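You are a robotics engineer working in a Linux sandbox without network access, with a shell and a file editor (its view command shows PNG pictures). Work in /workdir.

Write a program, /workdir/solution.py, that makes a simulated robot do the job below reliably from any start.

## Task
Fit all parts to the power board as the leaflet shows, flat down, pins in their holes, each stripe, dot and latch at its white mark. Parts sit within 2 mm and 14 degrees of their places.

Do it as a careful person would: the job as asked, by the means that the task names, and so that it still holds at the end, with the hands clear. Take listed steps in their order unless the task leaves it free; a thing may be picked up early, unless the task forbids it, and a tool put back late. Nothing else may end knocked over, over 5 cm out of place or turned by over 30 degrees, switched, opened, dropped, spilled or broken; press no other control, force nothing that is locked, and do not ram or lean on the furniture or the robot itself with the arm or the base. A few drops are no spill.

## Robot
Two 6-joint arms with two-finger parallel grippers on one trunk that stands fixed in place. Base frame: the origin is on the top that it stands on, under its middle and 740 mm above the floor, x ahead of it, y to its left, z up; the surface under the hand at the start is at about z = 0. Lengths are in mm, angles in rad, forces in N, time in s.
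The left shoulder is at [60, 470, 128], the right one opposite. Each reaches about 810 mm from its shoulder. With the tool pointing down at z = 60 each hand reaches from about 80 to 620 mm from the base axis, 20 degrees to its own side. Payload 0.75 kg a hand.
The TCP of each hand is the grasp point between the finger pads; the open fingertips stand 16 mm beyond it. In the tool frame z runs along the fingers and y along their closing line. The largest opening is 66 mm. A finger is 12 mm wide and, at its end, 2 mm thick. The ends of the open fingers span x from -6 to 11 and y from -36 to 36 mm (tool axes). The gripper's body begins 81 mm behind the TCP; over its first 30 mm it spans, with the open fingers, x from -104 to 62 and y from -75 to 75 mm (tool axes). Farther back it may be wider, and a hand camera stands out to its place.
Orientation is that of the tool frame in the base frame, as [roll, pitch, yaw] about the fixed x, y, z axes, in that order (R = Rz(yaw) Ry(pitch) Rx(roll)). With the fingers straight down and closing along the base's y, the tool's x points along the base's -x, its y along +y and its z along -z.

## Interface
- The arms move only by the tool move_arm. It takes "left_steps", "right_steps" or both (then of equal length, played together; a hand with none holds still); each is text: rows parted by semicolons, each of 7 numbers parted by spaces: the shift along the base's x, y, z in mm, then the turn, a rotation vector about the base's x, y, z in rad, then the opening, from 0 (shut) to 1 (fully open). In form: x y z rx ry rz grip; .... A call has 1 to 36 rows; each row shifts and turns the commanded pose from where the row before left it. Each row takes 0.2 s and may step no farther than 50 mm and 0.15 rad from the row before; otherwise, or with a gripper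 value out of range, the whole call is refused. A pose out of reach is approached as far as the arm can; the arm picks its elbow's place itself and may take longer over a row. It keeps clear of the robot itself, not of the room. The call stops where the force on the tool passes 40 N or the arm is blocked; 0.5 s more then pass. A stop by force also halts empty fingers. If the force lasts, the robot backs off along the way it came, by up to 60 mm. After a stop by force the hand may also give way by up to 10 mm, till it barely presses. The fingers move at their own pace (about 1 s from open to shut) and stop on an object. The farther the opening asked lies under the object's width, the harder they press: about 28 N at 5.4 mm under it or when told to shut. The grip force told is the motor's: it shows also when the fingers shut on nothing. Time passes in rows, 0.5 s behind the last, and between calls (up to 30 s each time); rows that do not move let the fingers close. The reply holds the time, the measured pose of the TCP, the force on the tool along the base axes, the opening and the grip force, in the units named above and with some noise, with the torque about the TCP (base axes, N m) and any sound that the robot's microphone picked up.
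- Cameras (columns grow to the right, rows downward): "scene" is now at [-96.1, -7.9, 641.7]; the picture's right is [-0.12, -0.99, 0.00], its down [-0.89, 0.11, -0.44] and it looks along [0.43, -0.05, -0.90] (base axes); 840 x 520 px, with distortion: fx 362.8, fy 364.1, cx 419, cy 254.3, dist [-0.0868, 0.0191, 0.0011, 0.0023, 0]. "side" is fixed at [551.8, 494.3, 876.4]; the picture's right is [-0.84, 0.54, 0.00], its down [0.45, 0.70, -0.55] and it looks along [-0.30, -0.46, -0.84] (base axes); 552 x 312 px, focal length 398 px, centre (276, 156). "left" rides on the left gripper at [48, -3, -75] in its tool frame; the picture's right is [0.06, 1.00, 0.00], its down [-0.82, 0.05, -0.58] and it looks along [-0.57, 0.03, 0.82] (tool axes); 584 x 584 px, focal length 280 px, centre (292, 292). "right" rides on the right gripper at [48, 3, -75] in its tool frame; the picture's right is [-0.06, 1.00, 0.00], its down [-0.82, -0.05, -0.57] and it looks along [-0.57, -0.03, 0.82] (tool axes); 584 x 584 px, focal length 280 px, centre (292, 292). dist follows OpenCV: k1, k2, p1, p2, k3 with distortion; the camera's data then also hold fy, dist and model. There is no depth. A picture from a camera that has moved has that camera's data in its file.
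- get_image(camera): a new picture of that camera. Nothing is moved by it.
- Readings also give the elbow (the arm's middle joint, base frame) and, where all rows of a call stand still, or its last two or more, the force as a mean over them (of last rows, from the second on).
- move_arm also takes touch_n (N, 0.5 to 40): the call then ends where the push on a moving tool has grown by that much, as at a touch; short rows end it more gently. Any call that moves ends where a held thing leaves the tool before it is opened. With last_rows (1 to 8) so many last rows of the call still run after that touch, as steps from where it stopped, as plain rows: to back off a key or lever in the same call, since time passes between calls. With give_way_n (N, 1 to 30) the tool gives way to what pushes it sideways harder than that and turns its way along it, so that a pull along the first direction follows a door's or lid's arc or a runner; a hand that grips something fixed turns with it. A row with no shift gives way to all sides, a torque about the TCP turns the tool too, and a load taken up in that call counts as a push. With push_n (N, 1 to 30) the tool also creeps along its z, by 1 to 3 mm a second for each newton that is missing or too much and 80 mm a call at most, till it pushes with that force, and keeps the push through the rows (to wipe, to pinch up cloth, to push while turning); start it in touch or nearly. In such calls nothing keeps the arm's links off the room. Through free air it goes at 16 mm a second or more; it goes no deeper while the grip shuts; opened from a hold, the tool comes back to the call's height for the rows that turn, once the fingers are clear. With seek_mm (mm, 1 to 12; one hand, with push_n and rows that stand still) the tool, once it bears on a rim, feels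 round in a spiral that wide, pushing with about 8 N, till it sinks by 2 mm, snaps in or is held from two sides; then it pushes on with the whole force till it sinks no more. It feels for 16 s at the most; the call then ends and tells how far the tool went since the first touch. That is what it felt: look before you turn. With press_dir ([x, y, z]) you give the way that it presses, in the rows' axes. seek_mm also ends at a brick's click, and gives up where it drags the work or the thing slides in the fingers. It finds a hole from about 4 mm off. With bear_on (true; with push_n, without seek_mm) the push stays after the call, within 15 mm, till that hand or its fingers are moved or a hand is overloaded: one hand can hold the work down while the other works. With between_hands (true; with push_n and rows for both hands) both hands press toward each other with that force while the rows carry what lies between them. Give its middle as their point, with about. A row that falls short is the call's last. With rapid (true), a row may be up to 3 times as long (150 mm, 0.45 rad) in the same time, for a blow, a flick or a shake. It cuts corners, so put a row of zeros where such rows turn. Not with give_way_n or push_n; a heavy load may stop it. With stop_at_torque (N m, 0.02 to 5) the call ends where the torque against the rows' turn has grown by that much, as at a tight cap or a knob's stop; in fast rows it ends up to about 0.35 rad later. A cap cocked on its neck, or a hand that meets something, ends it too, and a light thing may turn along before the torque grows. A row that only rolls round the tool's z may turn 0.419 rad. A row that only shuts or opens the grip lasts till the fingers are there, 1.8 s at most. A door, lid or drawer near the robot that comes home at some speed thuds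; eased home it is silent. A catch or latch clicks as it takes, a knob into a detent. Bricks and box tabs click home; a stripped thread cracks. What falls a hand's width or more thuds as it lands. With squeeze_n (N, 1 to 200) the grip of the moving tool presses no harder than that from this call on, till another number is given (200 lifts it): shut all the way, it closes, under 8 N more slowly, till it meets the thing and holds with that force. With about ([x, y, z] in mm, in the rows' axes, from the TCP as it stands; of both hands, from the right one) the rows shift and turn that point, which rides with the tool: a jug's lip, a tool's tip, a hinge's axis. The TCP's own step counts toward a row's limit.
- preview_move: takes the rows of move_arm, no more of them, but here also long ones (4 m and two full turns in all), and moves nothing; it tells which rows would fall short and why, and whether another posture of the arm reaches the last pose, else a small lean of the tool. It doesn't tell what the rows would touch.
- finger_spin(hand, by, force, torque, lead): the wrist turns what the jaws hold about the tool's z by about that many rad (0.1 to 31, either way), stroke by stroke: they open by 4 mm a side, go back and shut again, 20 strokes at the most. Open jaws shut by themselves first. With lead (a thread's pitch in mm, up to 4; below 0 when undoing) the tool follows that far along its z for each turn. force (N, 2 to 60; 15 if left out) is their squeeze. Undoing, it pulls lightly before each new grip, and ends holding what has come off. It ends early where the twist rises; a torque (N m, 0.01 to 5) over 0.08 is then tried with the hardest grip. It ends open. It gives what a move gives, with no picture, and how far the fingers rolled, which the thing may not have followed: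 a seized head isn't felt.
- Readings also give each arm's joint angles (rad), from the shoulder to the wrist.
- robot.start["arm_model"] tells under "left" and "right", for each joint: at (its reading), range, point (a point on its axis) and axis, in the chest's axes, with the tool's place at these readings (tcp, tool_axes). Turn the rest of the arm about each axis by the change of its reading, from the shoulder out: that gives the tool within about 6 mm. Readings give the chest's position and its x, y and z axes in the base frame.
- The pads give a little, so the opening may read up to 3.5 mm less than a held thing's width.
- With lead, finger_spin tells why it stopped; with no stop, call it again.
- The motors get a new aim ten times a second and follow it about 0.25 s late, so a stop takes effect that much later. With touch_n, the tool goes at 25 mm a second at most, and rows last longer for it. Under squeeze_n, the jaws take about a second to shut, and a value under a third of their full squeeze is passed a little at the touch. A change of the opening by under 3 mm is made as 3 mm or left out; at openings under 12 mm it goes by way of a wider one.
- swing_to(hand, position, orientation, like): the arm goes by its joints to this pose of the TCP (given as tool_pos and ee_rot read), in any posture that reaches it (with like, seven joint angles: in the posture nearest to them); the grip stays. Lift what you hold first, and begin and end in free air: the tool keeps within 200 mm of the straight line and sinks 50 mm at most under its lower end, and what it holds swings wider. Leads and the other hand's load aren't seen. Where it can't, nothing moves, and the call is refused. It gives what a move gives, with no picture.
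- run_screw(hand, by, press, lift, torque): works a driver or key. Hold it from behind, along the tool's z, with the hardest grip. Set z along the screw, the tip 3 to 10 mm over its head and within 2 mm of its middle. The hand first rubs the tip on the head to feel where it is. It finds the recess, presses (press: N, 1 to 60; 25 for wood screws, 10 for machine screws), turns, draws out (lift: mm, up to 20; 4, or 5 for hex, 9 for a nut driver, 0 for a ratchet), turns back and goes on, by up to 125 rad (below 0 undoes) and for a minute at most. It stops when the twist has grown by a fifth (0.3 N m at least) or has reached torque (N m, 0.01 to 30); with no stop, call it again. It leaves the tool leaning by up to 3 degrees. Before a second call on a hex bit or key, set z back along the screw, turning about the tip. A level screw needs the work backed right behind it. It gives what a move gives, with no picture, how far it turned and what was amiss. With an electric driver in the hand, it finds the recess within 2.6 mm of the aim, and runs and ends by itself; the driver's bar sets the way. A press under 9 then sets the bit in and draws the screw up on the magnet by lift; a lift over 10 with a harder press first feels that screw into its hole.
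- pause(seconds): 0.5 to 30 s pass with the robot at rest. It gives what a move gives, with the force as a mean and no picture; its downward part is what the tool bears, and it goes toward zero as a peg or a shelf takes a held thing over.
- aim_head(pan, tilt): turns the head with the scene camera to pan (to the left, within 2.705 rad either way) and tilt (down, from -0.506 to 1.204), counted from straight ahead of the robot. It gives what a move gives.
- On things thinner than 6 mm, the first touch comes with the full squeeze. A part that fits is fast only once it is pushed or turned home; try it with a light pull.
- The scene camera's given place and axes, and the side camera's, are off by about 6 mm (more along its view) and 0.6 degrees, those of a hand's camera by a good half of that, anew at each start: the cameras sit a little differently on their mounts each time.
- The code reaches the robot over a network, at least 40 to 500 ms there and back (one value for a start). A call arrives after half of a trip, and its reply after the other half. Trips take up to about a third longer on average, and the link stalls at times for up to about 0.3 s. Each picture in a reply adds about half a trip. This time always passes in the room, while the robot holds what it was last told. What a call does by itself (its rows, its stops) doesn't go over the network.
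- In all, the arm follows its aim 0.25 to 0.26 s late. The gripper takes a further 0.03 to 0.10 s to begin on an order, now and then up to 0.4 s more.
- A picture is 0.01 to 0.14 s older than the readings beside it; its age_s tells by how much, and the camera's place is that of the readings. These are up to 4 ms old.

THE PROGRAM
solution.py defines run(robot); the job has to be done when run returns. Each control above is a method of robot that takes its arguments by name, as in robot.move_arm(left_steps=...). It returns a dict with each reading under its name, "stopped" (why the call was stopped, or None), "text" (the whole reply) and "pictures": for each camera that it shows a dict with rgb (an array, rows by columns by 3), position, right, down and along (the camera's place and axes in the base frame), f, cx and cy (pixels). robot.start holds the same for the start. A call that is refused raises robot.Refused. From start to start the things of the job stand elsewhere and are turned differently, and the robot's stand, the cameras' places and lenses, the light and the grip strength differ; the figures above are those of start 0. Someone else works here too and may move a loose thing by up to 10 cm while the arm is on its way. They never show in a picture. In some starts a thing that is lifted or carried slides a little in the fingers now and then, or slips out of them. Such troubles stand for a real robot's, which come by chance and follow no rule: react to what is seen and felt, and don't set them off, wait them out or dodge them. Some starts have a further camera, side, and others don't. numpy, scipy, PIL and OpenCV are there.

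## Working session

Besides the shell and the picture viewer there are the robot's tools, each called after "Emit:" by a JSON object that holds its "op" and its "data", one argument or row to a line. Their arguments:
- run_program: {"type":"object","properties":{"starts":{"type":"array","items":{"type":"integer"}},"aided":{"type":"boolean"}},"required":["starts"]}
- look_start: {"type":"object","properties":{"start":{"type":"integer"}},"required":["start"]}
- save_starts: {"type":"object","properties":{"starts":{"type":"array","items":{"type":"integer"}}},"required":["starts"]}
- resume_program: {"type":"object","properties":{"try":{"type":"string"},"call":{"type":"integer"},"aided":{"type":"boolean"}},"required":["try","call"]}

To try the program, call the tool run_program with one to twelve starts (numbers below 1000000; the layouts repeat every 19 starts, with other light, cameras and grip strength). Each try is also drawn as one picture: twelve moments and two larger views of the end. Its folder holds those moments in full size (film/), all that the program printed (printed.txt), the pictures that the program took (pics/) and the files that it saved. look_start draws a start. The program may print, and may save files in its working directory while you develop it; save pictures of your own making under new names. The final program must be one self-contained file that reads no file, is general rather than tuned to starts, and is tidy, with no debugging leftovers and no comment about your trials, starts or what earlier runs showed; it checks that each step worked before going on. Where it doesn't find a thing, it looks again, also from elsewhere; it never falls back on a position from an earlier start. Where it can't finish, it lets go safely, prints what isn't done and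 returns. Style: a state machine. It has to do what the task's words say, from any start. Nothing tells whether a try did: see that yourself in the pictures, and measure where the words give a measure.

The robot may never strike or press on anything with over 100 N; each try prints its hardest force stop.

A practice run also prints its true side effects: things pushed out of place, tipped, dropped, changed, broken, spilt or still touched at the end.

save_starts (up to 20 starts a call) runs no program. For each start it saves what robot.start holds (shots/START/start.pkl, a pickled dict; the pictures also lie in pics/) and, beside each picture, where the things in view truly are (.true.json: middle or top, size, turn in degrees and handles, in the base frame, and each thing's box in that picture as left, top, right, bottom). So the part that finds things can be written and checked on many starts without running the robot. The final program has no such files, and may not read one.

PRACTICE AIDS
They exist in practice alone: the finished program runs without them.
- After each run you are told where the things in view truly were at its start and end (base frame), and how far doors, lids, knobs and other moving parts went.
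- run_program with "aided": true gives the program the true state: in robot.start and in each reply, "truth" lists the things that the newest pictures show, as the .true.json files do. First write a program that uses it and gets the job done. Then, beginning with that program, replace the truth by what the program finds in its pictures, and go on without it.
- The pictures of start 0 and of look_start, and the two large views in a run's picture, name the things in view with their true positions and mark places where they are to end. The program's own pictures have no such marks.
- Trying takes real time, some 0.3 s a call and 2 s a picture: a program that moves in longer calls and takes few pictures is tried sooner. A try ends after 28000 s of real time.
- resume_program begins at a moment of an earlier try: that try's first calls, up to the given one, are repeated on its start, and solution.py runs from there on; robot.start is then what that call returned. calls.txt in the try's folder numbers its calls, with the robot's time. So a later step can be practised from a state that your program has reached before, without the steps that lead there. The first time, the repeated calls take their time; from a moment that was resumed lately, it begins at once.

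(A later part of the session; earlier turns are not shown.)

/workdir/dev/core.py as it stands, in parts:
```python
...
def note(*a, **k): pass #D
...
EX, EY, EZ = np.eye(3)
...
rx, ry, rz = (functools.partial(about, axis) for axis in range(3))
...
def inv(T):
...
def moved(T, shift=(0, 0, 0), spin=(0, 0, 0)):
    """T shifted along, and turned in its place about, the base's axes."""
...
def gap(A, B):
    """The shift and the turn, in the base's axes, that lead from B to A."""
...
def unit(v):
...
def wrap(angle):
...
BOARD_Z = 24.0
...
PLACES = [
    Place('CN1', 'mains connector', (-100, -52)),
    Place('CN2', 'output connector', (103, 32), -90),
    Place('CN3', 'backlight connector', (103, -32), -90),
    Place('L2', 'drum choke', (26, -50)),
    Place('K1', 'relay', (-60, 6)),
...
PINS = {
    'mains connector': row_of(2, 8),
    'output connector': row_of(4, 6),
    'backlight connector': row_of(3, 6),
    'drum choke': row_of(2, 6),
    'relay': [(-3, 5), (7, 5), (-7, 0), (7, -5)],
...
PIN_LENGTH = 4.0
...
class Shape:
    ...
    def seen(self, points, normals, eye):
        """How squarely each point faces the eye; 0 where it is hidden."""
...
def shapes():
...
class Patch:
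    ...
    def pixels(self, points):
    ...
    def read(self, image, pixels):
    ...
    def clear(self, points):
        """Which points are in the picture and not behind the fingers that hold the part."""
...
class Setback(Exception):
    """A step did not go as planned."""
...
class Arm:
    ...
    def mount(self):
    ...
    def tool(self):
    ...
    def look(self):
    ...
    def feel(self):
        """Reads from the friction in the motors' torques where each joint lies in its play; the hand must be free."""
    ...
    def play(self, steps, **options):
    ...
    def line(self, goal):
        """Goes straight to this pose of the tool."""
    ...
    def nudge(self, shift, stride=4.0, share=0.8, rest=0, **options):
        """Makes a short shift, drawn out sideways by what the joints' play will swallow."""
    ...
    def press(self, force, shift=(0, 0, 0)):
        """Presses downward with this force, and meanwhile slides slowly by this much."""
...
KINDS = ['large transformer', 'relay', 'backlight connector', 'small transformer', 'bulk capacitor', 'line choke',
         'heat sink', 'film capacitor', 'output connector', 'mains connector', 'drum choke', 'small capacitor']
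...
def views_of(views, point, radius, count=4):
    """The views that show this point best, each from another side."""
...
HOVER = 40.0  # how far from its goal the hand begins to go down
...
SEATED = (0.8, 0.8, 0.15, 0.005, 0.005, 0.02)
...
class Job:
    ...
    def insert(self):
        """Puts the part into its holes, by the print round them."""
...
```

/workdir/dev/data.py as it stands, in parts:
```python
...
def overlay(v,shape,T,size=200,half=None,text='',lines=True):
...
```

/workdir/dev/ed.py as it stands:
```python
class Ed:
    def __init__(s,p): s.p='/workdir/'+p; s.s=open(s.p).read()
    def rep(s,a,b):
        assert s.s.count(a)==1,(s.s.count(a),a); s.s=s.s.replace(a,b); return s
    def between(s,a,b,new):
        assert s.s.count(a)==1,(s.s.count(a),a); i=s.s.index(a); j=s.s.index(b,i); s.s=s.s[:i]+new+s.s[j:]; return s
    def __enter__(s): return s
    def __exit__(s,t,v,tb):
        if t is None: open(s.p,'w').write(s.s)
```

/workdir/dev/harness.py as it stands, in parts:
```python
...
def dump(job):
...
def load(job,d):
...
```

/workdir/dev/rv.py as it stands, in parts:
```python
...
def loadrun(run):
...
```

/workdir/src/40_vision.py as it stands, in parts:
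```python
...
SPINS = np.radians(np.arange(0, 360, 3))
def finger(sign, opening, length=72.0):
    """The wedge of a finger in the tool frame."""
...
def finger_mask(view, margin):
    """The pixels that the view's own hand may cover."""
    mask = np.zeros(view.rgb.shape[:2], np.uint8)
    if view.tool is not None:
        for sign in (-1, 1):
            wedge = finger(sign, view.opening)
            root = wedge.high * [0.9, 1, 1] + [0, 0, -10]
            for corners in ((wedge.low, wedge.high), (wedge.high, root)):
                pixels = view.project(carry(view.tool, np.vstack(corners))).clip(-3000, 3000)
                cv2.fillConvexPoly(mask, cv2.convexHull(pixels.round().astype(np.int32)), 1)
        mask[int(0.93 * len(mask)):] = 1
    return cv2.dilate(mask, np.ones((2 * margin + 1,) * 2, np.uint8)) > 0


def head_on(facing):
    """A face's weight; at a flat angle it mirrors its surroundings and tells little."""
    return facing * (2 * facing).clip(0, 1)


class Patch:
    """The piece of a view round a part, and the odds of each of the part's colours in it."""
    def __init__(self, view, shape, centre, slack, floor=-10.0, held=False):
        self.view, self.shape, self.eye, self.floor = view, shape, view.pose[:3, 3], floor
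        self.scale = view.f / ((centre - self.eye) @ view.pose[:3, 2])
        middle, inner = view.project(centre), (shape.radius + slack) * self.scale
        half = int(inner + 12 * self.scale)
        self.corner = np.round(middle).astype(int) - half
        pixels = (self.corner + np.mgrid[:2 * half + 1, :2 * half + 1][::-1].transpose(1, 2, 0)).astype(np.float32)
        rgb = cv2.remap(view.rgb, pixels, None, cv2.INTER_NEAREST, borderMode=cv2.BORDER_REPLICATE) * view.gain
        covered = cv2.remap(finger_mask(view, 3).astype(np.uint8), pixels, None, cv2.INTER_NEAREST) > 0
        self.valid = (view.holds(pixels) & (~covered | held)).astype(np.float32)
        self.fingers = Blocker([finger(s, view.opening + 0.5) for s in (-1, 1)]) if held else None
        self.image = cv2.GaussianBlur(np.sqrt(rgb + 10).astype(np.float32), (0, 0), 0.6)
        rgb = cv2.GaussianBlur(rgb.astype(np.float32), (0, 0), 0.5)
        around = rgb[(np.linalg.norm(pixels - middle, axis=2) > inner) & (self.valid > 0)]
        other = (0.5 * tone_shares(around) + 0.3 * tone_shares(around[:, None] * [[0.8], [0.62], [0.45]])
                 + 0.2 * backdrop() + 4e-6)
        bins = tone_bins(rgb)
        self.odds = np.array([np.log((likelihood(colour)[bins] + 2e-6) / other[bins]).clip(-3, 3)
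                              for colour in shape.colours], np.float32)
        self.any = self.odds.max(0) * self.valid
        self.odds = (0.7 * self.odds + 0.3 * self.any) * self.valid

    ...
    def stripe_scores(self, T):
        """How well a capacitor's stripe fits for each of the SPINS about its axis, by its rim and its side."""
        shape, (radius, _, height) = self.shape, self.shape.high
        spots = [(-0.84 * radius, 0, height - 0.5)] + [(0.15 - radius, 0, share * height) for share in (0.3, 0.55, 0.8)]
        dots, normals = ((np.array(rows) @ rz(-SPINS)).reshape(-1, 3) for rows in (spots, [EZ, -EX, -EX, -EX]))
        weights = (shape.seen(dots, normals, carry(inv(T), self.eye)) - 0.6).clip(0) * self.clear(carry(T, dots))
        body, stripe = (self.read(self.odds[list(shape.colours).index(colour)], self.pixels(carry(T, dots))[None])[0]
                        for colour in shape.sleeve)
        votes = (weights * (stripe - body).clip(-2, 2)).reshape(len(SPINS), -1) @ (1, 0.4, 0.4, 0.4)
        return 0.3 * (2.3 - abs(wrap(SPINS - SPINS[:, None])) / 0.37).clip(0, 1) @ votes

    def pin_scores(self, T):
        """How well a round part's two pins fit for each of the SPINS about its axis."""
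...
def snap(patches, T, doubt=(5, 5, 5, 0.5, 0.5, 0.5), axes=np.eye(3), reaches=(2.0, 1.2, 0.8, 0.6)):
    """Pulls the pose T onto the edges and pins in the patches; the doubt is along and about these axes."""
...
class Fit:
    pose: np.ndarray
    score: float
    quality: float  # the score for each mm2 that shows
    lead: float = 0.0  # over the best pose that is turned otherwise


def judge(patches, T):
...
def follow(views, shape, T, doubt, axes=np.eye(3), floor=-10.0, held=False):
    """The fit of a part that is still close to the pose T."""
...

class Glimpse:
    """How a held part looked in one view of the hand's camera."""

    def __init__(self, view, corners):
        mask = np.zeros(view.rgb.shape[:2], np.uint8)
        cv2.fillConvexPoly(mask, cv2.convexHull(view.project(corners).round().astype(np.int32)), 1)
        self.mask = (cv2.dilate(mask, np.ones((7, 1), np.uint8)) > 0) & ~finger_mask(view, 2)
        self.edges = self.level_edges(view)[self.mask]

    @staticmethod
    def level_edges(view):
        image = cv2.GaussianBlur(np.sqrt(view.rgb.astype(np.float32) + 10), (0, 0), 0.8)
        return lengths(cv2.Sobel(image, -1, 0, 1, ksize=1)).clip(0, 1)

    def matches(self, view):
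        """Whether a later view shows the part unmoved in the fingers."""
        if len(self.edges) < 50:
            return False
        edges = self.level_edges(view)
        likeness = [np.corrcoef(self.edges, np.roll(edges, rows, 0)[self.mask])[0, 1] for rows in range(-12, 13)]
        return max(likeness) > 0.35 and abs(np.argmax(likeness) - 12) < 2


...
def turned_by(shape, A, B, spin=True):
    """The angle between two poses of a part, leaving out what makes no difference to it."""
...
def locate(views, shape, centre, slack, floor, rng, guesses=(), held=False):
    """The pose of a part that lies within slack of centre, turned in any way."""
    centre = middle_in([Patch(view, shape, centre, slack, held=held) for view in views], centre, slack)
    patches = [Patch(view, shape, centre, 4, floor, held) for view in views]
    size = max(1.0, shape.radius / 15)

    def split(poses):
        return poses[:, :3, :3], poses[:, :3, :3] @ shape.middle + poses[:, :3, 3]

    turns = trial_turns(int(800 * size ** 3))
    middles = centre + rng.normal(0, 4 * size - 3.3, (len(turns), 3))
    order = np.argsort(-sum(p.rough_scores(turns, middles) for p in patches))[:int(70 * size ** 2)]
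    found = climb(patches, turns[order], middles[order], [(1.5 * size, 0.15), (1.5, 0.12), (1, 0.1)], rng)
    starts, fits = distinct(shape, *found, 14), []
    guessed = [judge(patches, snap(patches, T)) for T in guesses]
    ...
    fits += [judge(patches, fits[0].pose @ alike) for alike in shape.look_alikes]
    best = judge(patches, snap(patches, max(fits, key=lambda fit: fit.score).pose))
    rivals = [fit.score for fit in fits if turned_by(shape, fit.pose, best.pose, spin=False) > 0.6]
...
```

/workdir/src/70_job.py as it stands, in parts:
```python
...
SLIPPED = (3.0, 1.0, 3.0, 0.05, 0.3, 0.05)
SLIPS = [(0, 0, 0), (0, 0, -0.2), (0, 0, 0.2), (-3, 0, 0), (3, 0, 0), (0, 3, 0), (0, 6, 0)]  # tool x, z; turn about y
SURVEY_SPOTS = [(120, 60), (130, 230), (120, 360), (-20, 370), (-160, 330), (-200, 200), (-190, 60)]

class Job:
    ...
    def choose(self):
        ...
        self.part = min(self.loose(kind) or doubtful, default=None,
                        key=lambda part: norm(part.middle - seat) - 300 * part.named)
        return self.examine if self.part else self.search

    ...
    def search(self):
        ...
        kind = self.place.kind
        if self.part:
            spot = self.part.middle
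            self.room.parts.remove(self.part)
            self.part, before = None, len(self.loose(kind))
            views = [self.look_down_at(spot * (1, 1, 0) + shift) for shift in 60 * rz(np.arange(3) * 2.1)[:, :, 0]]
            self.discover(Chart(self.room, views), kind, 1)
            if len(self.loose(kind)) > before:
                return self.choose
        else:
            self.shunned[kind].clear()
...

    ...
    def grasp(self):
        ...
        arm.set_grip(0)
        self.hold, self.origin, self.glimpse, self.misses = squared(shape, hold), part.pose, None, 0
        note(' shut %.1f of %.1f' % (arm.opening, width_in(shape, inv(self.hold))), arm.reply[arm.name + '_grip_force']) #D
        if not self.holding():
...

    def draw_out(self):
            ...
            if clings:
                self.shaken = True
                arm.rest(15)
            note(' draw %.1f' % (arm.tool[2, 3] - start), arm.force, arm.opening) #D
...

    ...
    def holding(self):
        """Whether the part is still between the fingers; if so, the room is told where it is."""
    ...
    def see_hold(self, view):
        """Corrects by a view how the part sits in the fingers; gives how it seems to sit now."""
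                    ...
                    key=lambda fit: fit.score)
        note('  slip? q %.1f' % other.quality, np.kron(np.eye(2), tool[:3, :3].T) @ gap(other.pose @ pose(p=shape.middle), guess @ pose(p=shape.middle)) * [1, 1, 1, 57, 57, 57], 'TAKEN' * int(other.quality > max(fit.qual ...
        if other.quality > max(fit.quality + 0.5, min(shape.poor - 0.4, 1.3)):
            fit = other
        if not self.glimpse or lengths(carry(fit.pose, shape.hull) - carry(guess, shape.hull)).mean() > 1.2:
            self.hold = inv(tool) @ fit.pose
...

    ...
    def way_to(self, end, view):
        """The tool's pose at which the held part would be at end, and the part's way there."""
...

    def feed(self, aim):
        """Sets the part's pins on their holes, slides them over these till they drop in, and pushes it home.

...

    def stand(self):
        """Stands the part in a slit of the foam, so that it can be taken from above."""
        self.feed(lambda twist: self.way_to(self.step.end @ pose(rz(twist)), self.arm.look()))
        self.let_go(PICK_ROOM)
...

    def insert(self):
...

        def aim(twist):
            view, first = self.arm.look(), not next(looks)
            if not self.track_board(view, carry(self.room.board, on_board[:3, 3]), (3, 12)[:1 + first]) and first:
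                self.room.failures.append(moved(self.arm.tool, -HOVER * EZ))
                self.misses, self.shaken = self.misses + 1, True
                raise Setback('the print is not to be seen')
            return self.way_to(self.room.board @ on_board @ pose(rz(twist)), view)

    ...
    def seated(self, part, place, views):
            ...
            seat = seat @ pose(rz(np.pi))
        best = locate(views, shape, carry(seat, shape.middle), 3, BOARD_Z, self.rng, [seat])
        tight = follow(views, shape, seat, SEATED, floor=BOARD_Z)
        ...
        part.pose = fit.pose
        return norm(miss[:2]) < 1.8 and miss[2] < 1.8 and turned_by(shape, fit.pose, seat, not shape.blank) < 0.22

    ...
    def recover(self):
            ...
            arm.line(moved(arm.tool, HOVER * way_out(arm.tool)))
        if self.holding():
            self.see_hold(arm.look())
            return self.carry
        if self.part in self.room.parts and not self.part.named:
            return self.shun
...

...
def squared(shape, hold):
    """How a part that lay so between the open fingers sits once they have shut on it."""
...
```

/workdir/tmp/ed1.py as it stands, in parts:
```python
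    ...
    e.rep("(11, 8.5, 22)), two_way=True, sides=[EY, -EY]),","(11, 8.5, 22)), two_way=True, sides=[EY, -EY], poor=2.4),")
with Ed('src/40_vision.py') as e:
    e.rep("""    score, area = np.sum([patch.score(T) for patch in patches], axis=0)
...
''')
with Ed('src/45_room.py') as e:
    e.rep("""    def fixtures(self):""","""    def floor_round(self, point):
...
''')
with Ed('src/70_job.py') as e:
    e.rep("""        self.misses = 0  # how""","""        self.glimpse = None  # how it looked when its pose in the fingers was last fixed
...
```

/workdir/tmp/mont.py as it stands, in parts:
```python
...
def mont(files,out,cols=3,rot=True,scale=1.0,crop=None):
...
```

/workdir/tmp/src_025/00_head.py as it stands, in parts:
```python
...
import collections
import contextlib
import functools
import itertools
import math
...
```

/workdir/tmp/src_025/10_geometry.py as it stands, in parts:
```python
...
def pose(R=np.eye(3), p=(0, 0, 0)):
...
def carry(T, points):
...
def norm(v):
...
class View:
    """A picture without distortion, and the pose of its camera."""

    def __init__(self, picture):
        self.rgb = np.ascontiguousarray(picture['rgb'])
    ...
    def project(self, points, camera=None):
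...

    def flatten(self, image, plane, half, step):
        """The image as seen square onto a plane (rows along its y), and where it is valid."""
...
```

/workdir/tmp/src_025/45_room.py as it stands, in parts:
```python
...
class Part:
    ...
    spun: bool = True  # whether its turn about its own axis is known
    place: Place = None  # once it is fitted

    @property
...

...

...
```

```bash
cd /workdir; cat src/00_head.py; python3 - <<'E'
import sys; sys.path.insert(0,'dev')
from ed import Ed
with Ed('src/00_head.py') as e:
    e.rep('import contextlib\n','import contextlib\nimport copy\n')
with Ed('src/10_geometry.py') as e:
    e.rep('''    """A picture without distortion, and the pose of its camera."""
''','''    """A picture without distortion, and the pose of its camera."""
    masked = False  # the pixels that are to be left out
''')
    e.rep('''    def flatten(self, image''','''    def outline(self, corners, margin=0):
        """The pixels that a convex thing with these corners covers."""
        hull = cv2.convexHull(self.project(corners).clip(-3000, 3000).round().astype(np.int32))
        mask = cv2.fillConvexPoly(np.zeros(self.rgb.shape[:2], np.uint8), hull, 1)
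        return cv2.dilate(mask, np.ones((2 * margin + 1,) * 2, np.uint8)) > 0

    def without(self, others, own):
        """A copy in which other things are masked, unless they are behind this one; all are given by corners."""
        view, eye, mine = copy.copy(self), self.pose[:2, 3], self.outline(own, 2)
        for corners in others:
            behind = norm(corners.mean(0)[:2] - eye) > norm(own.mean(0)[:2] - eye)
            view.masked = view.masked | self.outline(corners, 1) & ~(mine & behind)
        return view

    def flatten(self, image''')
with Ed('src/40_vision.py') as e:
    e.between('''    mask = np.zeros(view.rgb.shape[:2], np.uint8)
    if view.tool''','''def head_on''','''    mask = np.zeros(view.rgb.shape[:2], bool)
    if view.tool is not None:
        for sign in (-1, 1):
            wedge = finger(sign, view.opening)
            root = wedge.high * [0.9, 1, 1] + [0, 0, -10]
            for corners in ((wedge.low, wedge.high), (wedge.high, root)):
                mask |= view.outline(carry(view.tool, np.vstack(corners)), margin)
        mask[int(0.93 * len(mask)) - margin:] = True
    return mask


''')
    e.rep("covered = cv2.remap(finger_mask(view, 3).astype(np.uint8), pixels","covered = cv2.remap(np.uint8(finger_mask(view, 3) | view.masked), pixels")
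    e.between('''        mask = np.zeros(view.rgb.shape[:2], np.uint8)
        cv2.fillConvexPoly(mask, cv2.convexHull(view.project(corners)''','''        self.edges = self.level_edges''','''        self.mask = (cv2.dilate(np.uint8(view.outline(corners)), np.ones((7, 1), np.uint8)) > 0) & ~finger_mask(view, 2)
''')
    e.rep('''class Glimpse:''','''def spin_scores(views, shape, T, floor):
    """How well a round part's pins and stripe fit for each of the SPINS about its axis."""
    patches = [Patch(view, shape, carry(T, shape.middle), 4, floor) for view in views]
    return sum(patch.pin_scores(T) + (patch.stripe_scores(T) if shape.sleeve else 0) for patch in patches)


class Glimpse:''')
    e.rep("    lead: float = 0.0  # over the best pose that is turned otherwise\n","")
    e.between("    best = judge(patches, snap(patches, max(fits","ZZZ","") if 0 else None
E
grep -n "lead" src/*.py; tail -8 src/40_vision.py
```

```text
"""Fits the seventeen parts to the power board, in the order of the leaflet."""
import collections
import contextlib
import functools
import itertools
import math
from dataclasses import dataclass

import cv2
import numpy as np
from scipy.ndimage import gaussian_filter
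from scipy.optimize import least_squares
from scipy.spatial import ConvexHull
from scipy.spatial.transform import Rotation

cv2.setNumThreads(1)
def note(*a, **k): pass #D
src/10_geometry.py:65:    """The shift and the turn, in the base's axes, that lead from B to A."""
src/40_vision.py:333:    best.lead = (best.score - max(rivals, default=0)) / len(views)
src/50_arm.py:216:        """Postures that lead to goal with room to spare, or None."""
        if not better:
            break
        starts = np.array([fits[0].pose @ alike for alike in shape.look_alikes] * 2)
    fits += [judge(patches, fits[0].pose @ alike) for alike in shape.look_alikes]
    best = judge(patches, snap(patches, max(fits, key=lambda fit: fit.score).pose))
    rivals = [fit.score for fit in fits if turned_by(shape, fit.pose, best.pose, spin=False) > 0.6]
    best.lead = (best.score - max(rivals, default=0)) / len(views)
    return best
```

```bash
cd /workdir; python3 - <<'E'
import sys; sys.path.insert(0,'dev')
from ed import Ed
with Ed('src/40_vision.py') as e:
    e.between('def spin_scores(views','class Glimpse:','')
    e.rep('''    rivals = [fit.score for fit in fits if turned_by(shape, fit.pose, best.pose, spin=False) > 0.6]
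    best.lead = (best.score - max(rivals, default=0)) / len(views)
''','''    if shape.round:
        scores = sum(p.pin_scores(best.pose) + (p.stripe_scores(best.pose) if shape.sleeve else 0) for p in patches)
        best.pose = snap(patches, best.pose @ pose(rz(SPINS[np.argmax(scores + 0.5 * np.cos(SPINS))])))
''')
E
cd dev; export PYTHONPATH=.:$PYTHONPATH; python3 build.py
cat > ../tmp/c1.py <<'E'
from rv import *
out=[]
for run in sorted(glob.glob('/workdir/runs/025_*'))[int(sys.argv[1])::2]:
    run=os.path.basename(run); R,V=loadrun(run); ns=sorted(V); job=None
    for i,r in enumerate(R):
        if r[0]=='state': st=r
        if r[0]=='fit' and r[2]=='CHECK':
            kind,T,k=r[3]; d=st[4]; s=shapes()[kind]; board=d['board']
            place=min((p for p in PLACES if p.kind==kind),key=lambda p:norm((board@p.pose)[:2,3]-T[:2,3]))
            seat=board@place.pose; mid=carry(seat,s.middle)
            if st[3]=='review':
                c=[V[n] for n in ns if st[1]<n<=r[1]]; views=views_of([v for v in c if norm(v.pose[:3,3]-mid)<190],mid,s.radius,3) or c[-2:]
            else: views=[V[n] for n in ns if n<=r[1]][-k:]
            others=[carry(board@PLACES[p['place']].pose,shapes()[p['shape']].hull) for p in d['parts'] if p['place'] is not None and PLACES[p['place']]!=place]
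            row=dict(run=run,n=r[1],state=st[3],label=place.label,kind=kind,seat=seat,ns=[v.n for v in views])
            for name,vs in(('raw',views),('mask',[v.without(others,carry(seat,s.hull)) for v in views])):
                row[name+'_t']=follow(vs,s,seat,SEATED,floor=BOARD_Z)
                if name=='mask':
                    row['best']=locate(vs,s,mid,3,BOARD_Z,np.random.default_rng(0),[seat])
                    if s.sleeve: row['stripe']=sum(Patch(v,s,mid,4,BOARD_Z).stripe_scores(row['mask_t'].pose) for v in vs)
            out.append({k:(v.__dict__ if isinstance(v,Fit) else v) for k,v in row.items()})
            for v in views: v.__dict__.pop('rgb',0)
    print(run,len(out),flush=True)
pickle.dump(out,open(f'/workdir/tmp/c1_{sys.argv[1]}.pkl','wb'))
E
(time python3 ../tmp/c1.py 0 > ../tmp/c1_0.log 2>&1) 2>&1 | grep real & python3 ../tmp/c1.py 1 2>&1 | tail -3; wait; tail -3 ../tmp/c1_0.log
```

```text
2493 lines
real	2m25.774s
025_start45 145
025_start47 182
025_start49 238
025_start44 127
025_start46 167
025_start48 167
```

```bash
cd /workdir/dev; export PYTHONPATH=.:$PYTHONPATH; cat > ../tmp/c2.py <<'E'
from rv import *
out=sum((pickle.load(open(f'/workdir/tmp/c1_{k}.pkl','rb')) for k in (0,1)),[])
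for kind in KINDS:
  for state in('check','review'):
    c=[o for o in out if o['kind']==kind and (o['state']=='review')==(state=='review')]; s=shapes()[kind]
    f=lambda k:np.percentile([o[k]['quality'] for o in c],[0,15,50]).round(1)
    print('%-20s %-6s %3d poor %.1f'%(kind,state,len(c),s.poor),'raw',f('raw_t'),'mask',f('mask_t'),'best',f('best'))
for o in out:
    s=shapes()[o['kind']]; b,t=o['best'],o['mask_t']; mid=pose(p=s.middle); miss=gap(b['pose']@mid,o['seat']@mid); tm=gap(t['pose']@mid,o['seat']@mid)
    off=norm(miss[:2])>1.8 or miss[2]>1.8 or turned_by(s,b['pose'],o['seat'],not s.round)>.22
    if off or t['quality']<s.poor-.7 or norm(tm[:2])>1.5: print(o['run'][-2:],o['n'],o['state'],o['label'],len(o['ns']),'raw %.1f tight %.1f best %.1f'%(o['raw_t']['quality'],t['quality'],b['quality']),(miss*[1,1,1,57,57,57]).round(),tm[:2].round(1))
print([ '%.0f/%.0f'%(o['stripe'][abs(wrap(SPINS))<.27].max(),o['stripe'][abs(wrap(SPINS-np.pi))<.27].max()) for o in out if 'stripe' in o])
E
python3 ../tmp/c2.py
```

```text
large transformer    check    9 poor 2.2 raw [2.7 2.9 3.1] mask [3.1 3.2 3.2] best [3.1 3.1 3.2]
large transformer    review  13 poor 2.2 raw [1.8 2.4 2.6] mask [2.9 3.1 3.2] best [2.8 3.  3.2]
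relay                check   13 poor 2.0 raw [1.1 2.  3.2] mask [1.1 2.  3.2] best [3.  3.1 3.3]
relay                review  13 poor 2.0 raw [2.3 2.4 2.7] mask [2.4 2.6 2.8] best [2.3 2.4 2.8]
backlight connector  check   10 poor 2.5 raw [4.2 4.3 4.5] mask [4.2 4.3 4.5] best [4.2 4.3 4.5]
backlight connector  review  13 poor 2.5 raw [3.7 4.  4.3] mask [3.7 4.  4.3] best [3.7 4.  4.3]
small transformer    check    9 poor 2.2 raw [3.3 3.7 3.9] mask [3.3 3.7 4. ] best [3.4 3.7 4. ]
small transformer    review  13 poor 2.2 raw [2.8 3.4 3.5] mask [3.3 3.5 3.7] best [3.3 3.4 3.7]
bulk capacitor       check    9 poor 1.7 raw [1.6 1.8 2. ] mask [1.7 1.8 2. ] best [1.6 1.7 2. ]
bulk capacitor       review  13 poor 1.7 raw [0.9 1.3 1.8] mask [1.3 1.8 2.1] best [1.2 1.8 2. ]
line choke           check    9 poor 2.4 raw [3.4 3.4 3.6] mask [3.4 3.4 3.6] best [3.4 3.5 3.7]
line choke           review  13 poor 2.4 raw [3.3 3.4 3.6] mask [3.2 3.4 3.6] best [3.  3.4 3.6]
heat sink            check   17 poor 1.1 raw [0.5 0.6 0.8] mask [1.  1.1 1.3] best [0.9 1.1 1.3]
heat sink            review  26 poor 1.1 raw [-0.3  0.2  0.8] mask [0.3 0.7 1.2] best [0.3 0.5 1.1]
film capacitor       check   18 poor 1.7 raw [3.3 3.4 3.5] mask [3.3 3.4 3.5] best [3.3 3.3 3.4]
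film capacitor       review  26 poor 1.7 raw [3.  3.3 3.5] mask [3.2 3.4 3.5] best [3.2 3.3 3.4]
output connector     check   12 poor 2.5 raw [-0.8  2.2  3.9] mask [-0.8  2.2  3.9] best [3.4 3.6 3.9]
output connector     review  13 poor 2.5 raw [2.2 2.5 3. ] mask [2.4 2.9 3.3] best [2.3 2.7 3.2]
mains connector      check   10 poor 2.5 raw [3.  3.1 3.4] mask [3.  3.1 3.4] best [2.9 3.1 3.5]
mains connector      review  13 poor 2.5 raw [2.5 2.7 3.2] mask [2.6 2.7 3.2] best [2.5 2.8 3.4]
drum choke           check   13 poor 1.2 raw [1.1 1.3 1.6] mask [1.4 1.5 1.7] best [1.4 1.5 1.8]
drum choke           review  13 poor 1.2 raw [0.3 0.8 1.3] mask [0.9 1.1 1.8] best [0.9 1.  1.7]
small capacitor      check   55 poor 1.7 raw [-1.8  1.5  2.1] mask [-1.8  1.9  2.6] best [0.5 2.3 2.7]
small capacitor      review  52 poor 1.7 raw [1.1 1.5 2. ] mask [2.2 2.4 2.7] best [2.1 2.5 2.8]
40 1197 check D1 2 raw 1.1 tight 1.5 best 1.6 [  0.   3.  -2. -96.  -1.  -4.] [-0.8 -0.2]
42 470 check K1 2 raw 1.1 tight 1.1 best 3.0 [ 4. -1.  4. -1. -0. -0.] [ 0.  -0.9]
42 477 examine K1 3 raw 1.5 tight 1.5 best 3.2 [ 4. -1.  4.  0.  1.  1.] [0.4 0.3]
42 1855 review CN1 3 raw 2.7 tight 2.8 best 3.6 [  2.  -0.  -1.   4. -10.   1.] [-0.  -0.7]
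42 1888 review Q1 2 raw 2.0 tight 2.5 best 2.6 [  0.   1.   1. -80.   2.   3.] [ 0.4 -0.7]
42 1916 review CN2 2 raw 3.0 tight 3.2 best 2.7 [  1.  -0.  -1. -72.  -1.   0.] [1.  0.4]
44 238 check CN2 2 raw -0.1 tight -0.1 best 4.3 [ 1. -9. -0. 72.  1. -0.] [ 0.3 -0.4]
44 245 examine CN2 3 raw -0.8 tight -0.8 best 3.9 [ 1. -9. -1. 70. -0.  1.] [-0.2  0.3]
44 923 check C2 2 raw -1.3 tight -1.3 best 3.1 [  4.  14.  -4. -79.  42.  23.] [ 0.5 -1. ]
44 1229 check C2 2 raw -1.2 tight -1.2 best 3.7 [  -1.   13.   -7.  -30. -113.  -84.] [-0.1  0.2]
46 776 check CX2 2 raw 3.6 tight 3.6 best 3.4 [  0.   0.   0. -62. 167.   6.] [ 0.3 -0.5]
46 1186 check C3 2 raw -1.0 tight -1.0 best 3.5 [-15.  -2.  -4.  13. -89.  -4.] [-0.  -0.3]
46 1193 examine C3 3 raw -1.5 tight -1.5 best 3.2 [-14.  -2.  -4.  14. -89.  -6.] [-0.1  0.3]
46 1333 check C3 2 raw -1.3 tight -1.4 best 2.5 [-16.  12.  -4. -70. -60.  30.] [-0.5 -0.3]
46 1340 examine C4 3 raw -1.8 tight -1.8 best 0.5 [ -5. -15.  -7.  37. -80.  69.] [-0.   0.3]
46 2136 check Q1 2 raw 1.4 tight 1.8 best 1.8 [ -5.  -3.   1.  35. -94.   3.] [0.1 0.4]
43 510 check K1 2 raw 2.5 tight 2.5 best 3.5 [ 2. -1.  4.  0. -2.  1.] [ 0.8 -1.1]
43 518 examine K1 3 raw 2.1 tight 2.1 best 3.1 [ 2. -1.  4.  0. -1.  1.] [0.2 1.3]
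43 1621 review D1 2 raw 0.7 tight 0.9 best 0.3 [  2.   9.  -1. -86.  -5.  -6.] [0.1 0.5]
43 1658 review L1 1 raw 3.3 tight 3.2 best 3.0 [   1.   -1.    2.   -0.   -3. -178.] [0.5 0.1]
43 1686 review Q1 2 raw -0.3 tight 0.3 best 0.3 [ 0. -0. -0.  0. -0.  1.] [ 0.4 -0.2]
49 1620 review L2 2 raw 2.1 tight 2.2 best 2.7 [-1.  1.  1. 14. -0. 57.] [-0.2  0. ]
49 1620 review Q1 2 raw 0.9 tight 1.4 best 1.8 [ -0.   6.   6. -63.   3.   2.] [-0.3  0.4]
['6/-7', '11/-12', '7/-8', '7/-7', '6/-7', '5/-7', '7/-4', '7/-7', '7/-9', '5/-6', '4/-7', '7/-6', '7/-7', '8/-9', '6/-7', '4/-5', '7/-8', '13/-13', '7/-7', '6/-6', '6/-2', '10/-7', '8/-8', '7/-1', '5/-2', '6/-5', '4/-4', '7/-8', '4/-7', '6/-9', '10/-11', '10/-11', '6/-5', '8/-8', '3/-5', '-3/2', '7/-8', '8/-4', '-0/2', '6/-7', '10/-7', '3/6', '4/4', '1/3', '4/2', '9/-5', '7/-4', '8/-8', '6/-7', '9/-10', '9/-10', '5/0', '6/-8', '11/-8', '9/-9', '7/-7', '7/-6', '9/-9', '7/-7', '7/-5', '5/-6', '10/-5', '9/-11', '5/-5', '11/-6', '7/-7', '10/-5', '12/-12', '6/-7', '7/-8', '4/-5', '5/-7', '9/-9', '8/-7', '6/-6', '4/-7', '6/-8', '9/-10', '5/-6', '11/-6', '9/-8', '8/-9', '8/-8', '7/-6', '7/-7', '5/-7', '8/-8', '7/-7', '10/-6', '5/1', '3/-5', '8/-6', '9/-5', '4/-1', '5/-2', '5/-4', '5/-6', '2/-3', '9/-9', '6/-7', '6/-7', '7/-8', '8/-7', '7/-5', '5/-6', '6/-6', '8/-5', '9/-8', '7/-7', '3/6', '6/-8', '7/-4', '8/-8', '8/-9', '9/-10', '8/-8', '4/-6', '10/-10', '13/-14', '12/-13', '6/-6', '8/-8', '5/-0', '5/-5', '4/1', '4/-4', '6/5', '10/-4', '9/-10']
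```

```bash
cd /workdir/dev; export PYTHONPATH=.:$PYTHONPATH; cat > ../tmp/c3.py <<'E'
from rv import *
out=sum((pickle.load(open(f'/workdir/tmp/c1_{k}.pkl','rb')) for k in (0,1)),[]); ims=[]
for o in out:
    if 'stripe' not in o or o['mask_t']['quality']<.5: continue
    a,b=o['stripe'][abs(wrap(SPINS))<.27].max(),o['stripe'][abs(wrap(SPINS-np.pi))<.27].max()
    if a-b<5:
        print(o['run'],o['n'],o['state'],o['label'],a,b,o['ns']); V=loadrun(o['run'])[1]; s=shapes()[o['kind']]
        for n in (o['ns']*3)[:3]: ims.append(overlay(V[n],s,o['mask_t']['pose'],200,s.radius+6,text=f"{o['run'][-2:]}:{n} {o['label']}",lines=0))
mont(ims,'/workdir/tmp/a.png',6,False)
E
python3 ../tmp/c3.py
```

```text
025_start46 2142 review C1 5.079885337044009 0.08414884386015897 [2142, 2140]
025_start45 1657 review C2 4.584581211130726 1.3000069015308866 [1657, 1651]
025_start47 1397 review C1 2.6181108494312206 5.953302967523564 [1395, 1389, 1397]
025_start49 1641 review C5 4.372099522295777 1.2961908376991467 [1641, 1637]
025_start49 1647 review C1 6.069128841419622 4.655924230939145 [1645, 1643]
```

View /workdir/tmp/a.png

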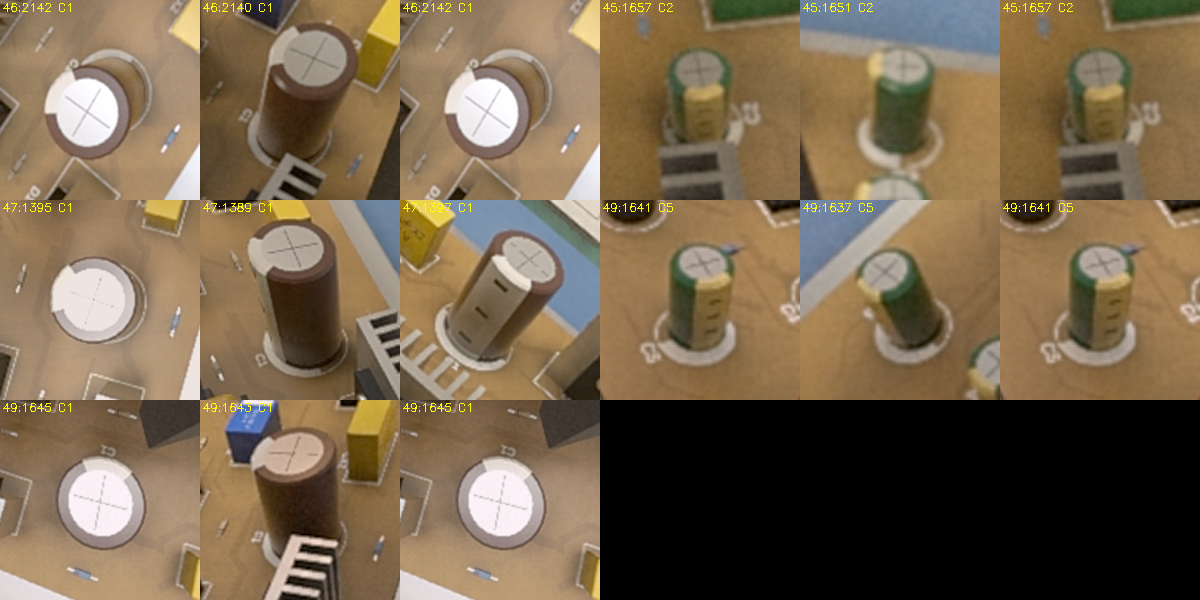

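```bash
cd /workdir/dev; export PYTHONPATH=.:$PYTHONPATH; cat > ../tmp/c4.py <<'E'
from rv import *
out=sum((pickle.load(open(f'/workdir/tmp/c1_{k}.pkl','rb')) for k in (0,1)),[]); rows=[]; cache={}
for o in out:
    if 'stripe' not in o or o['mask_t']['quality']<.5: continue
    if o['run'] not in cache: cache={o['run']:loadrun(o['run'])[1]}
    V=cache[o['run']]; shape=shapes()[o['kind']]; T=o['mask_t']['pose']; per=[]
    for n in o['ns']:
        self=Patch(V[n],shape,carry(T,shape.middle),4,BOARD_Z); (radius,_,height)=shape.high
        spots = [(-0.84 * radius, 0, height - 0.5)] + [(0.15 - radius, 0, share * height) for share in (0.3, 0.55, 0.8)]
        dots, normals = ((np.array(rows_) @ rz(-SPINS)).reshape(-1, 3) for rows_ in (spots, [EZ, -EX, -EX, -EX]))
        weights = (shape.seen(dots, normals, carry(inv(T), self.eye)) - 0.6).clip(0) * self.clear(carry(T, dots))
        px=self.pixels(carry(T, dots))[None]
        body, stripe = (self.read(self.odds[list(shape.colours).index(colour)], px)[0] for colour in shape.sleeve)
        per.append((weights.reshape(-1,4),(stripe-body).reshape(-1,4),self.read(self.image,px)[0].reshape(-1,4,3)))
    rows.append((o['kind'],o['run'][-2:],o['n'],per))
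pickle.dump(rows,open('/workdir/tmp/c4.pkl','wb'))
E
python3 ../tmp/c4.py; cat > ../tmp/c5.py <<'E'
from data import *
rows=pickle.load(open('/workdir/tmp/c4.pkl','rb')); K=0.3*(2.3-abs(wrap(SPINS-SPINS[:,None]))/0.37).clip(0,1)
for wc,wl,sc,ws in((1,0,1,.4),(0,1,1,.4),(0,1,.5,.4),(.5,.5,1,.4),(.5,1,1,.4),(.5,1,.5,.4),(.3,1,1,.4),(.5,1,1,.2),(0,1,1,0)):
  for kind in('small capacitor','bulk capacitor'):
    M=[];A=[];M1=[]
    for k,run,n,per in rows:
        if k!=kind: continue
        tot=0
        for w,c,im in per:
            L=im[:,0].mean(1); lum=((L-np.median(L))/sc-1).clip(-2,2)
            v=(w*c.clip(-2,2))@(wc,ws,ws,ws)+wl*w[:,0]*lum; s=K@v; tot=tot+s
            M1.append(abs(wrap(SPINS[s.argmax()]))>.5)
        M.append(tot[abs(wrap(SPINS))<.27].max()-tot[abs(wrap(SPINS))>1].max()); A.append(np.degrees(abs(wrap(SPINS[tot.argmax()]))))
    print((wc,wl,sc,ws),kind[:5],len(M),'margin',np.percentile(M,[0,5,25,50]).round(1),'ang',np.percentile(A,[50,90,100]).round(),'single wrong %.2f'%np.mean(M1))
E
python3 ../tmp/c5.py
```

```text
(1, 0, 1, 0.4) small 101 margin [2.9 4.  7.5 9.3] ang [ 0.  3. 12.] single wrong 0.02
(1, 0, 1, 0.4) bulk  22 margin [-2.6  0.2  5.4  7.8] ang [  0.   6. 135.] single wrong 0.09
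(0, 1, 1, 0.4) small 101 margin [1.5 3.7 6.3 7.5] ang [ 0.  3. 12.] single wrong 0.02
(0, 1, 1, 0.4) bulk  22 margin [2.1 2.7 5.6 6.7] ang [0. 3. 3.] single wrong 0.06
(0, 1, 0.5, 0.4) small 101 margin [2.1 3.2 5.9 7.5] ang [ 3.  6. 12.] single wrong 0.02
(0, 1, 0.5, 0.4) bulk  22 margin [1.5 3.  4.8 6.1] ang [0. 3. 6.] single wrong 0.06
(0.5, 0.5, 1, 0.4) small 101 margin [3.2 4.3 7.  8.6] ang [ 0.  3. 12.] single wrong 0.02
(0.5, 0.5, 1, 0.4) bulk  22 margin [-0.1  1.9  5.3  6.9] ang [  0.   3. 174.] single wrong 0.06
(0.5, 1, 1, 0.4) small 101 margin [ 4.1  6.  10.  12.2] ang [ 0.  3. 12.] single wrong 0.02
(0.5, 1, 1, 0.4) bulk  22 margin [1.6 3.8 8.5 9.9] ang [0. 3. 3.] single wrong 0.06
(0.5, 1, 0.5, 0.4) small 101 margin [ 4.7  6.  10.2 12.1] ang [ 0.  3. 12.] single wrong 0.02
(0.5, 1, 0.5, 0.4) bulk  22 margin [3.  3.2 7.2 9.8] ang [0. 3. 6.] single wrong 0.06
(0.3, 1, 1, 0.4) small 101 margin [ 3.5  5.4  8.5 10.4] ang [ 0.  3. 12.] single wrong 0.02
(0.3, 1, 1, 0.4) bulk  22 margin [2.  3.2 7.4 8.4] ang [0. 3. 3.] single wrong 0.06
(0.5, 1, 1, 0.2) small 101 margin [ 3.7  5.8 10.1 12.2] ang [ 0.  3. 12.] single wrong 0.02
(0.5, 1, 1, 0.2) bulk  22 margin [1.9 3.8 8.5 9.9] ang [0. 3. 3.] single wrong 0.06
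(0, 1, 1, 0) small 101 margin [1.5 3.7 6.3 7.5] ang [ 0.  3. 12.] single wrong 0.02
(0, 1, 1, 0) bulk  22 margin [2.2 3.4 5.6 6.7] ang [0. 3. 3.] single wrong 0.00
```

```bash
cd /workdir; python3 - <<'E'
import sys; sys.path.insert(0,'dev')
from ed import Ed
with Ed('src/40_vision.py') as e:
    e.between('''        body, stripe = (self.read(self.odds[list(shape.colours)''','''        return 0.3 * (2.3''','''        pixels = self.pixels(carry(T, dots)).reshape(len(SPINS), -1, 2)
        body, stripe = (self.read(self.odds[list(shape.colours).index(colour)], pixels) for colour in shape.sleeve)
        votes, rim = 0.4 * (stripe - body).clip(-2, 2), self.read(self.image, pixels)[:, 0].mean(1)
        votes[:, 0] += ((rim - np.median(rim)) / 0.6 - 1).clip(-2, 2)
        votes = (weights.reshape(votes.shape) * votes).sum(1)
''')
    e.rep('''by its rim and its side."""''','''by colour and a bright rim."""''')
with Ed('src/45_room.py') as e:
    e.rep('''    place: Place = None  # once it is fitted
''','''    troubles: int = 0  # how many setbacks came while it was worked on
    place: Place = None  # once it is fitted
''')
with Ed('src/70_job.py') as e:
    e.rep('''SURVEY_SPOTS =''','''TRIALS = [(0, 0, 0), (0, 0, 0), (1, 0, 0), (-1, 0, 0), (0, 1, 1), (0, -1, -1)]  # off the aim: along, across, twist
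SURVEY_SPOTS =''')
    e.rep("key=lambda part: norm(part.middle - seat) - 300 * part.named)","key=lambda part: norm(part.middle - seat) - 300 * part.named + 150 * part.troubles)")
    e.rep('''        self.hold, self.origin, self.glimpse, self.misses = squared(shape, hold), part.pose, None, 0
''','''        self.hold, self.origin = squared(shape, hold), part.pose
        self.step, self.glimpse, self.misses = None, None, 0
''')
    e.between('''        note('  slip? q''','''        if not self.glimpse or lengths''','''        slipped = other.quality > max(fit.quality + (0.5 if self.glimpse else 0.3), min(shape.poor - 0.4, 1.3))
        note('  slip? q %.1f' % other.quality, np.kron(np.eye(2), tool[:3, :3].T) @ gap(other.pose @ pose(p=shape.middle), guess @ pose(p=shape.middle)) * [1, 1, 1, 57, 57, 57], 'TAKEN' * int(slipped)) #D
        fit = other if slipped else fit
''')
    e.between('''    def feed(self, aim):''','''    def stand(self):''','''    def touch_down(self, way):
        """Presses lightly till the part's pins bear or are in; gives the way that is then left."""
        for _ in range(3):
            self.arm.press(2)
            left = way()
            if -left[2] < PIN_LENGTH + 0.6:
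                break
        return left

    def feed(self, aim):
        """Sets the part's pins on their holes, slides them over these till they drop in, and pushes it home.

        Later trials begin a little off the aim."""
        arm, shape = self.arm, self.part.shape
        for along, across, twist in TRIALS:
            turn = pose(rz(0.6 * twist * shape.round / norm(PINS[shape.kind][0])))
            arm.line(moved(aim(turn)[0], 17 * EZ))
            sight = unit(self.part.middle - carry(arm.tool, arm.mount[:3, 3]))
            aside = 1.5 * rz(math.atan2(sight[1], sight[0])) @ (along, across, 0)
            for height in (8, 2):
                arm.nudge(aim(turn)[1] + height * EZ + aside)
            way, lag = self.touch_down(lambda: aim(turn)[1]), np.zeros(3)
            if -way[2] > SUNK:
                deeper = sight * np.clip(0.7 * (way[2] + PIN_LENGTH - 0.3) / sight[2], -2.5, 2.5) * (-way[2] > 3)
                self.hold = inv(arm.tool) @ moved(arm.tool @ self.hold, deeper)
                shift, start = way - deeper + 2.2 * unit((way - deeper) * (1, 1, 0)), arm.tool
                arm.press(1.5, shift)
                way, lag = aim(turn)[1], shift - gap(arm.tool, start)[:3]
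            if -way[2] < SUNK:
                note('in after', along, across, lag) #D
                return arm.play([np.r_[-0.15 * lag[:2], 0, 0, 0, 0]] * 4, push_n=7, press_dir=[0, 0, -1])
            note('trial failed') #D
            arm.feel()
            arm.line(moved(arm.tool, 30 * EZ))
        self.shaken |= not self.step.final
        raise Setback('the pins did not drop in')

''')
    e.rep("self.feed(lambda twist: self.way_to(self.step.end @ pose(rz(twist)), self.arm.look()))","self.feed(lambda turn: self.way_to(self.step.end @ turn, self.arm.look()))")
    e.rep('''        def aim(twist):''','''        def aim(turn):''')
    e.rep('''                self.room.failures.append(moved(self.arm.tool, -HOVER * EZ))
                self.misses, self.shaken = self.misses + 1, True
''','''                self.shaken = True
''')
    e.rep("on_board @ pose(rz(twist)), view)","on_board @ turn, view)")
    e.rep('''        best = locate(views, shape, carry(seat, shape.middle), 3, BOARD_Z''','''        others = [carry(other.pose, other.shape.hull) for other in self.room.parts if other.place and other is not part]
        views = [view.without(others, carry(seat, shape.hull)) for view in views]
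        best = locate(views, shape, carry(seat, shape.middle), 3, BOARD_Z''')
    e.rep('''        return norm(miss[:2]) < 1.8 and miss[2] < 1.8 and turned_by(shape, fit.pose, seat, not shape.blank) < 0.22''',
          '''        return not reversed_ and max(norm(miss[:2]), miss[2]) < 1.8 and turned_by(shape, fit.pose, seat, False) < 0.22''')
    e.rep('''        if self.holding():
            self.see_hold(arm.look())
            return self.carry
''','''        if self.part:
            self.part.troubles += 1
        if self.holding():
            if self.step:
                self.misses += 1
                self.room.failures.append(self.step.end @ inv(self.hold))
            self.see_hold(arm.look())
            return self.carry
''')
    e.rep('''SLIPS = [''','''SUNK = 1.8  # a part that is no higher than this over its place has its pins in
SLIPS = [''')
E
cd dev; export PYTHONPATH=.:$PYTHONPATH; python3 build.py; cat ../tmp/t1.py | head -40; python3 ../tmp/t1.py 025 | tail -40
```

```text
2514 lines
import re,glob,collections,sys,numpy as np
S=collections.defaultdict(list); first=[]
for f in sorted(glob.glob(f'/workdir/runs/{sys.argv[1]}_start*/out.txt')):
    st=None
    for l in open(f):
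        if ' == ' in l:
            w=l.split(); st=w[2]; lab=w[3]; M=[]
        elif ' miss ' in l:
            x=list(map(float,re.findall(r'-?\d+\.?\d*',l.split('miss')[1]))); M.append(x)
        elif 'in after' in l or 'SETBACK' in l and st in('insert','stand'):
            t=int(l.split('in after')[1].split()[0]) if 'in after' in l else -1
            S[st].append((t,lab,len(M)))
            if len(M)>3: first.append((st,lab,np.hypot(*M[3][:2]),M[3][2],len(M)==4,len(M)==5,np.hypot(*M[2][:2]),M[2][2]))
for k,v in S.items():
    print(k,len(v),sorted(collections.Counter((t if t else ('0a' if n==4 else '0b')) .__str__() for t,_,n in v).items())); print('  late:',[(l,t) for t,l,n in v if t!=0])
for st in('insert','stand'):
  for lo,hi in((0,.5),(.5,.8),(.8,1.1),(1.1,1.5),(1.5,2.5),(2.5,9)):
    c=[r for r in first if r[0]==st and lo<=r[2]<hi]; print(st,lo,hi,len(c),'direct',sum(r[4] for r in c),'slide',sum(r[5] for r in c),'hover z',np.round(np.percentile([r[7] for r in c] or [0],[10,50,90]),1),'not touching',sum(r[3]>4.9 for r in c))
stand 110 [('-1', 14), ('0a', 72), ('0b', 8), ('1', 8), ('2', 2), ('4', 4), ('5', 1), ('7', 1)]
  late: [('L2', -1), ('L2', -1), ('L2', -1), ('L2', -1), ('L2', -1), ('L2', -1), ('L2', -1), ('L2', -1), ('C3', -1), ('C3', -1), ('C3', -1), ('C3', -1), ('C3', 5), ('C3', 4), ('C2', 1), ('C2', -1), ('C2', 4), ('C2', 4), ('C2', 4), ('L2', 1), ('CN2', 1), ('CN3', 2), ('C2', 7), ('C4', 1), ('C5', -1), ('C5', 2), ('C5', 1), ('L2', 1), ('CN1', 1), ('C5', 1)]
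insert 160 [('-1', 7), ('0a', 91), ('0b', 35), ('1', 8), ('2', 6), ('3', 4), ('4', 7), ('5', 1), ('6', 1)]
  late: [('T1', 4), ('CN2', 1), ('T1', 1), ('Q1', 3), ('L2', -1), ('L2', -1), ('L2', -1), ('CN2', 1), ('K1', 1), ('T1', 2), ('D1', 4), ('K1', 3), ('L1', 4), ('CX1', 2), ('CN2', 1), ('L1', 3), ('C2', -1), ('C2', -1), ('T2', 2), ('C3', 4), ('C4', 2), ('C5', 2), ('D1', 4), ('C2', 4), ('L1', 1), ('C3', 6), ('C3', 5), ('C5', 1), ('C4', 2), ('T1', 1), ('C2', -1), ('CX2', 3), ('C2', 4), ('C1', -1)]
insert 0 0.5 51 direct 42 slide 4 hover z [6.6 7.9 9. ] not touching 0
insert 0.5 0.8 60 direct 40 slide 8 hover z [6.7 7.8 8.8] not touching 0
insert 0.8 1.1 20 direct 7 slide 8 hover z [ 6.9  8.3 11.5] not touching 1
insert 1.1 1.5 8 direct 0 slide 4 hover z [6.1 7.6 9.4] not touching 0
insert 1.5 2.5 16 direct 2 slide 8 hover z [ 5.8  8.2 15.6] not touching 3
insert 2.5 9 5 direct 0 slide 3 hover z [ 7.2  8.7 16.7] not touching 0
stand 0 0.5 18 direct 12 slide 1 hover z [6.7 8.1 8.9] not touching 0
stand 0.5 0.8 31 direct 24 slide 2 hover z [7.2 8.  9.1] not touching 0
stand 0.8 1.1 29 direct 20 slide 1 hover z [7.2 8.1 9.3] not touching 1
stand 1.1 1.5 14 direct 8 slide 1 hover z [ 6.3  7.6 12.5] not touching 0
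stand 1.5 2.5 15 direct 7 slide 3 hover z [5.5 7.1 8.5] not touching 0
stand 2.5 9 3 direct 1 slide 0 hover z [4.6 4.7 6.7] not touching 0
```

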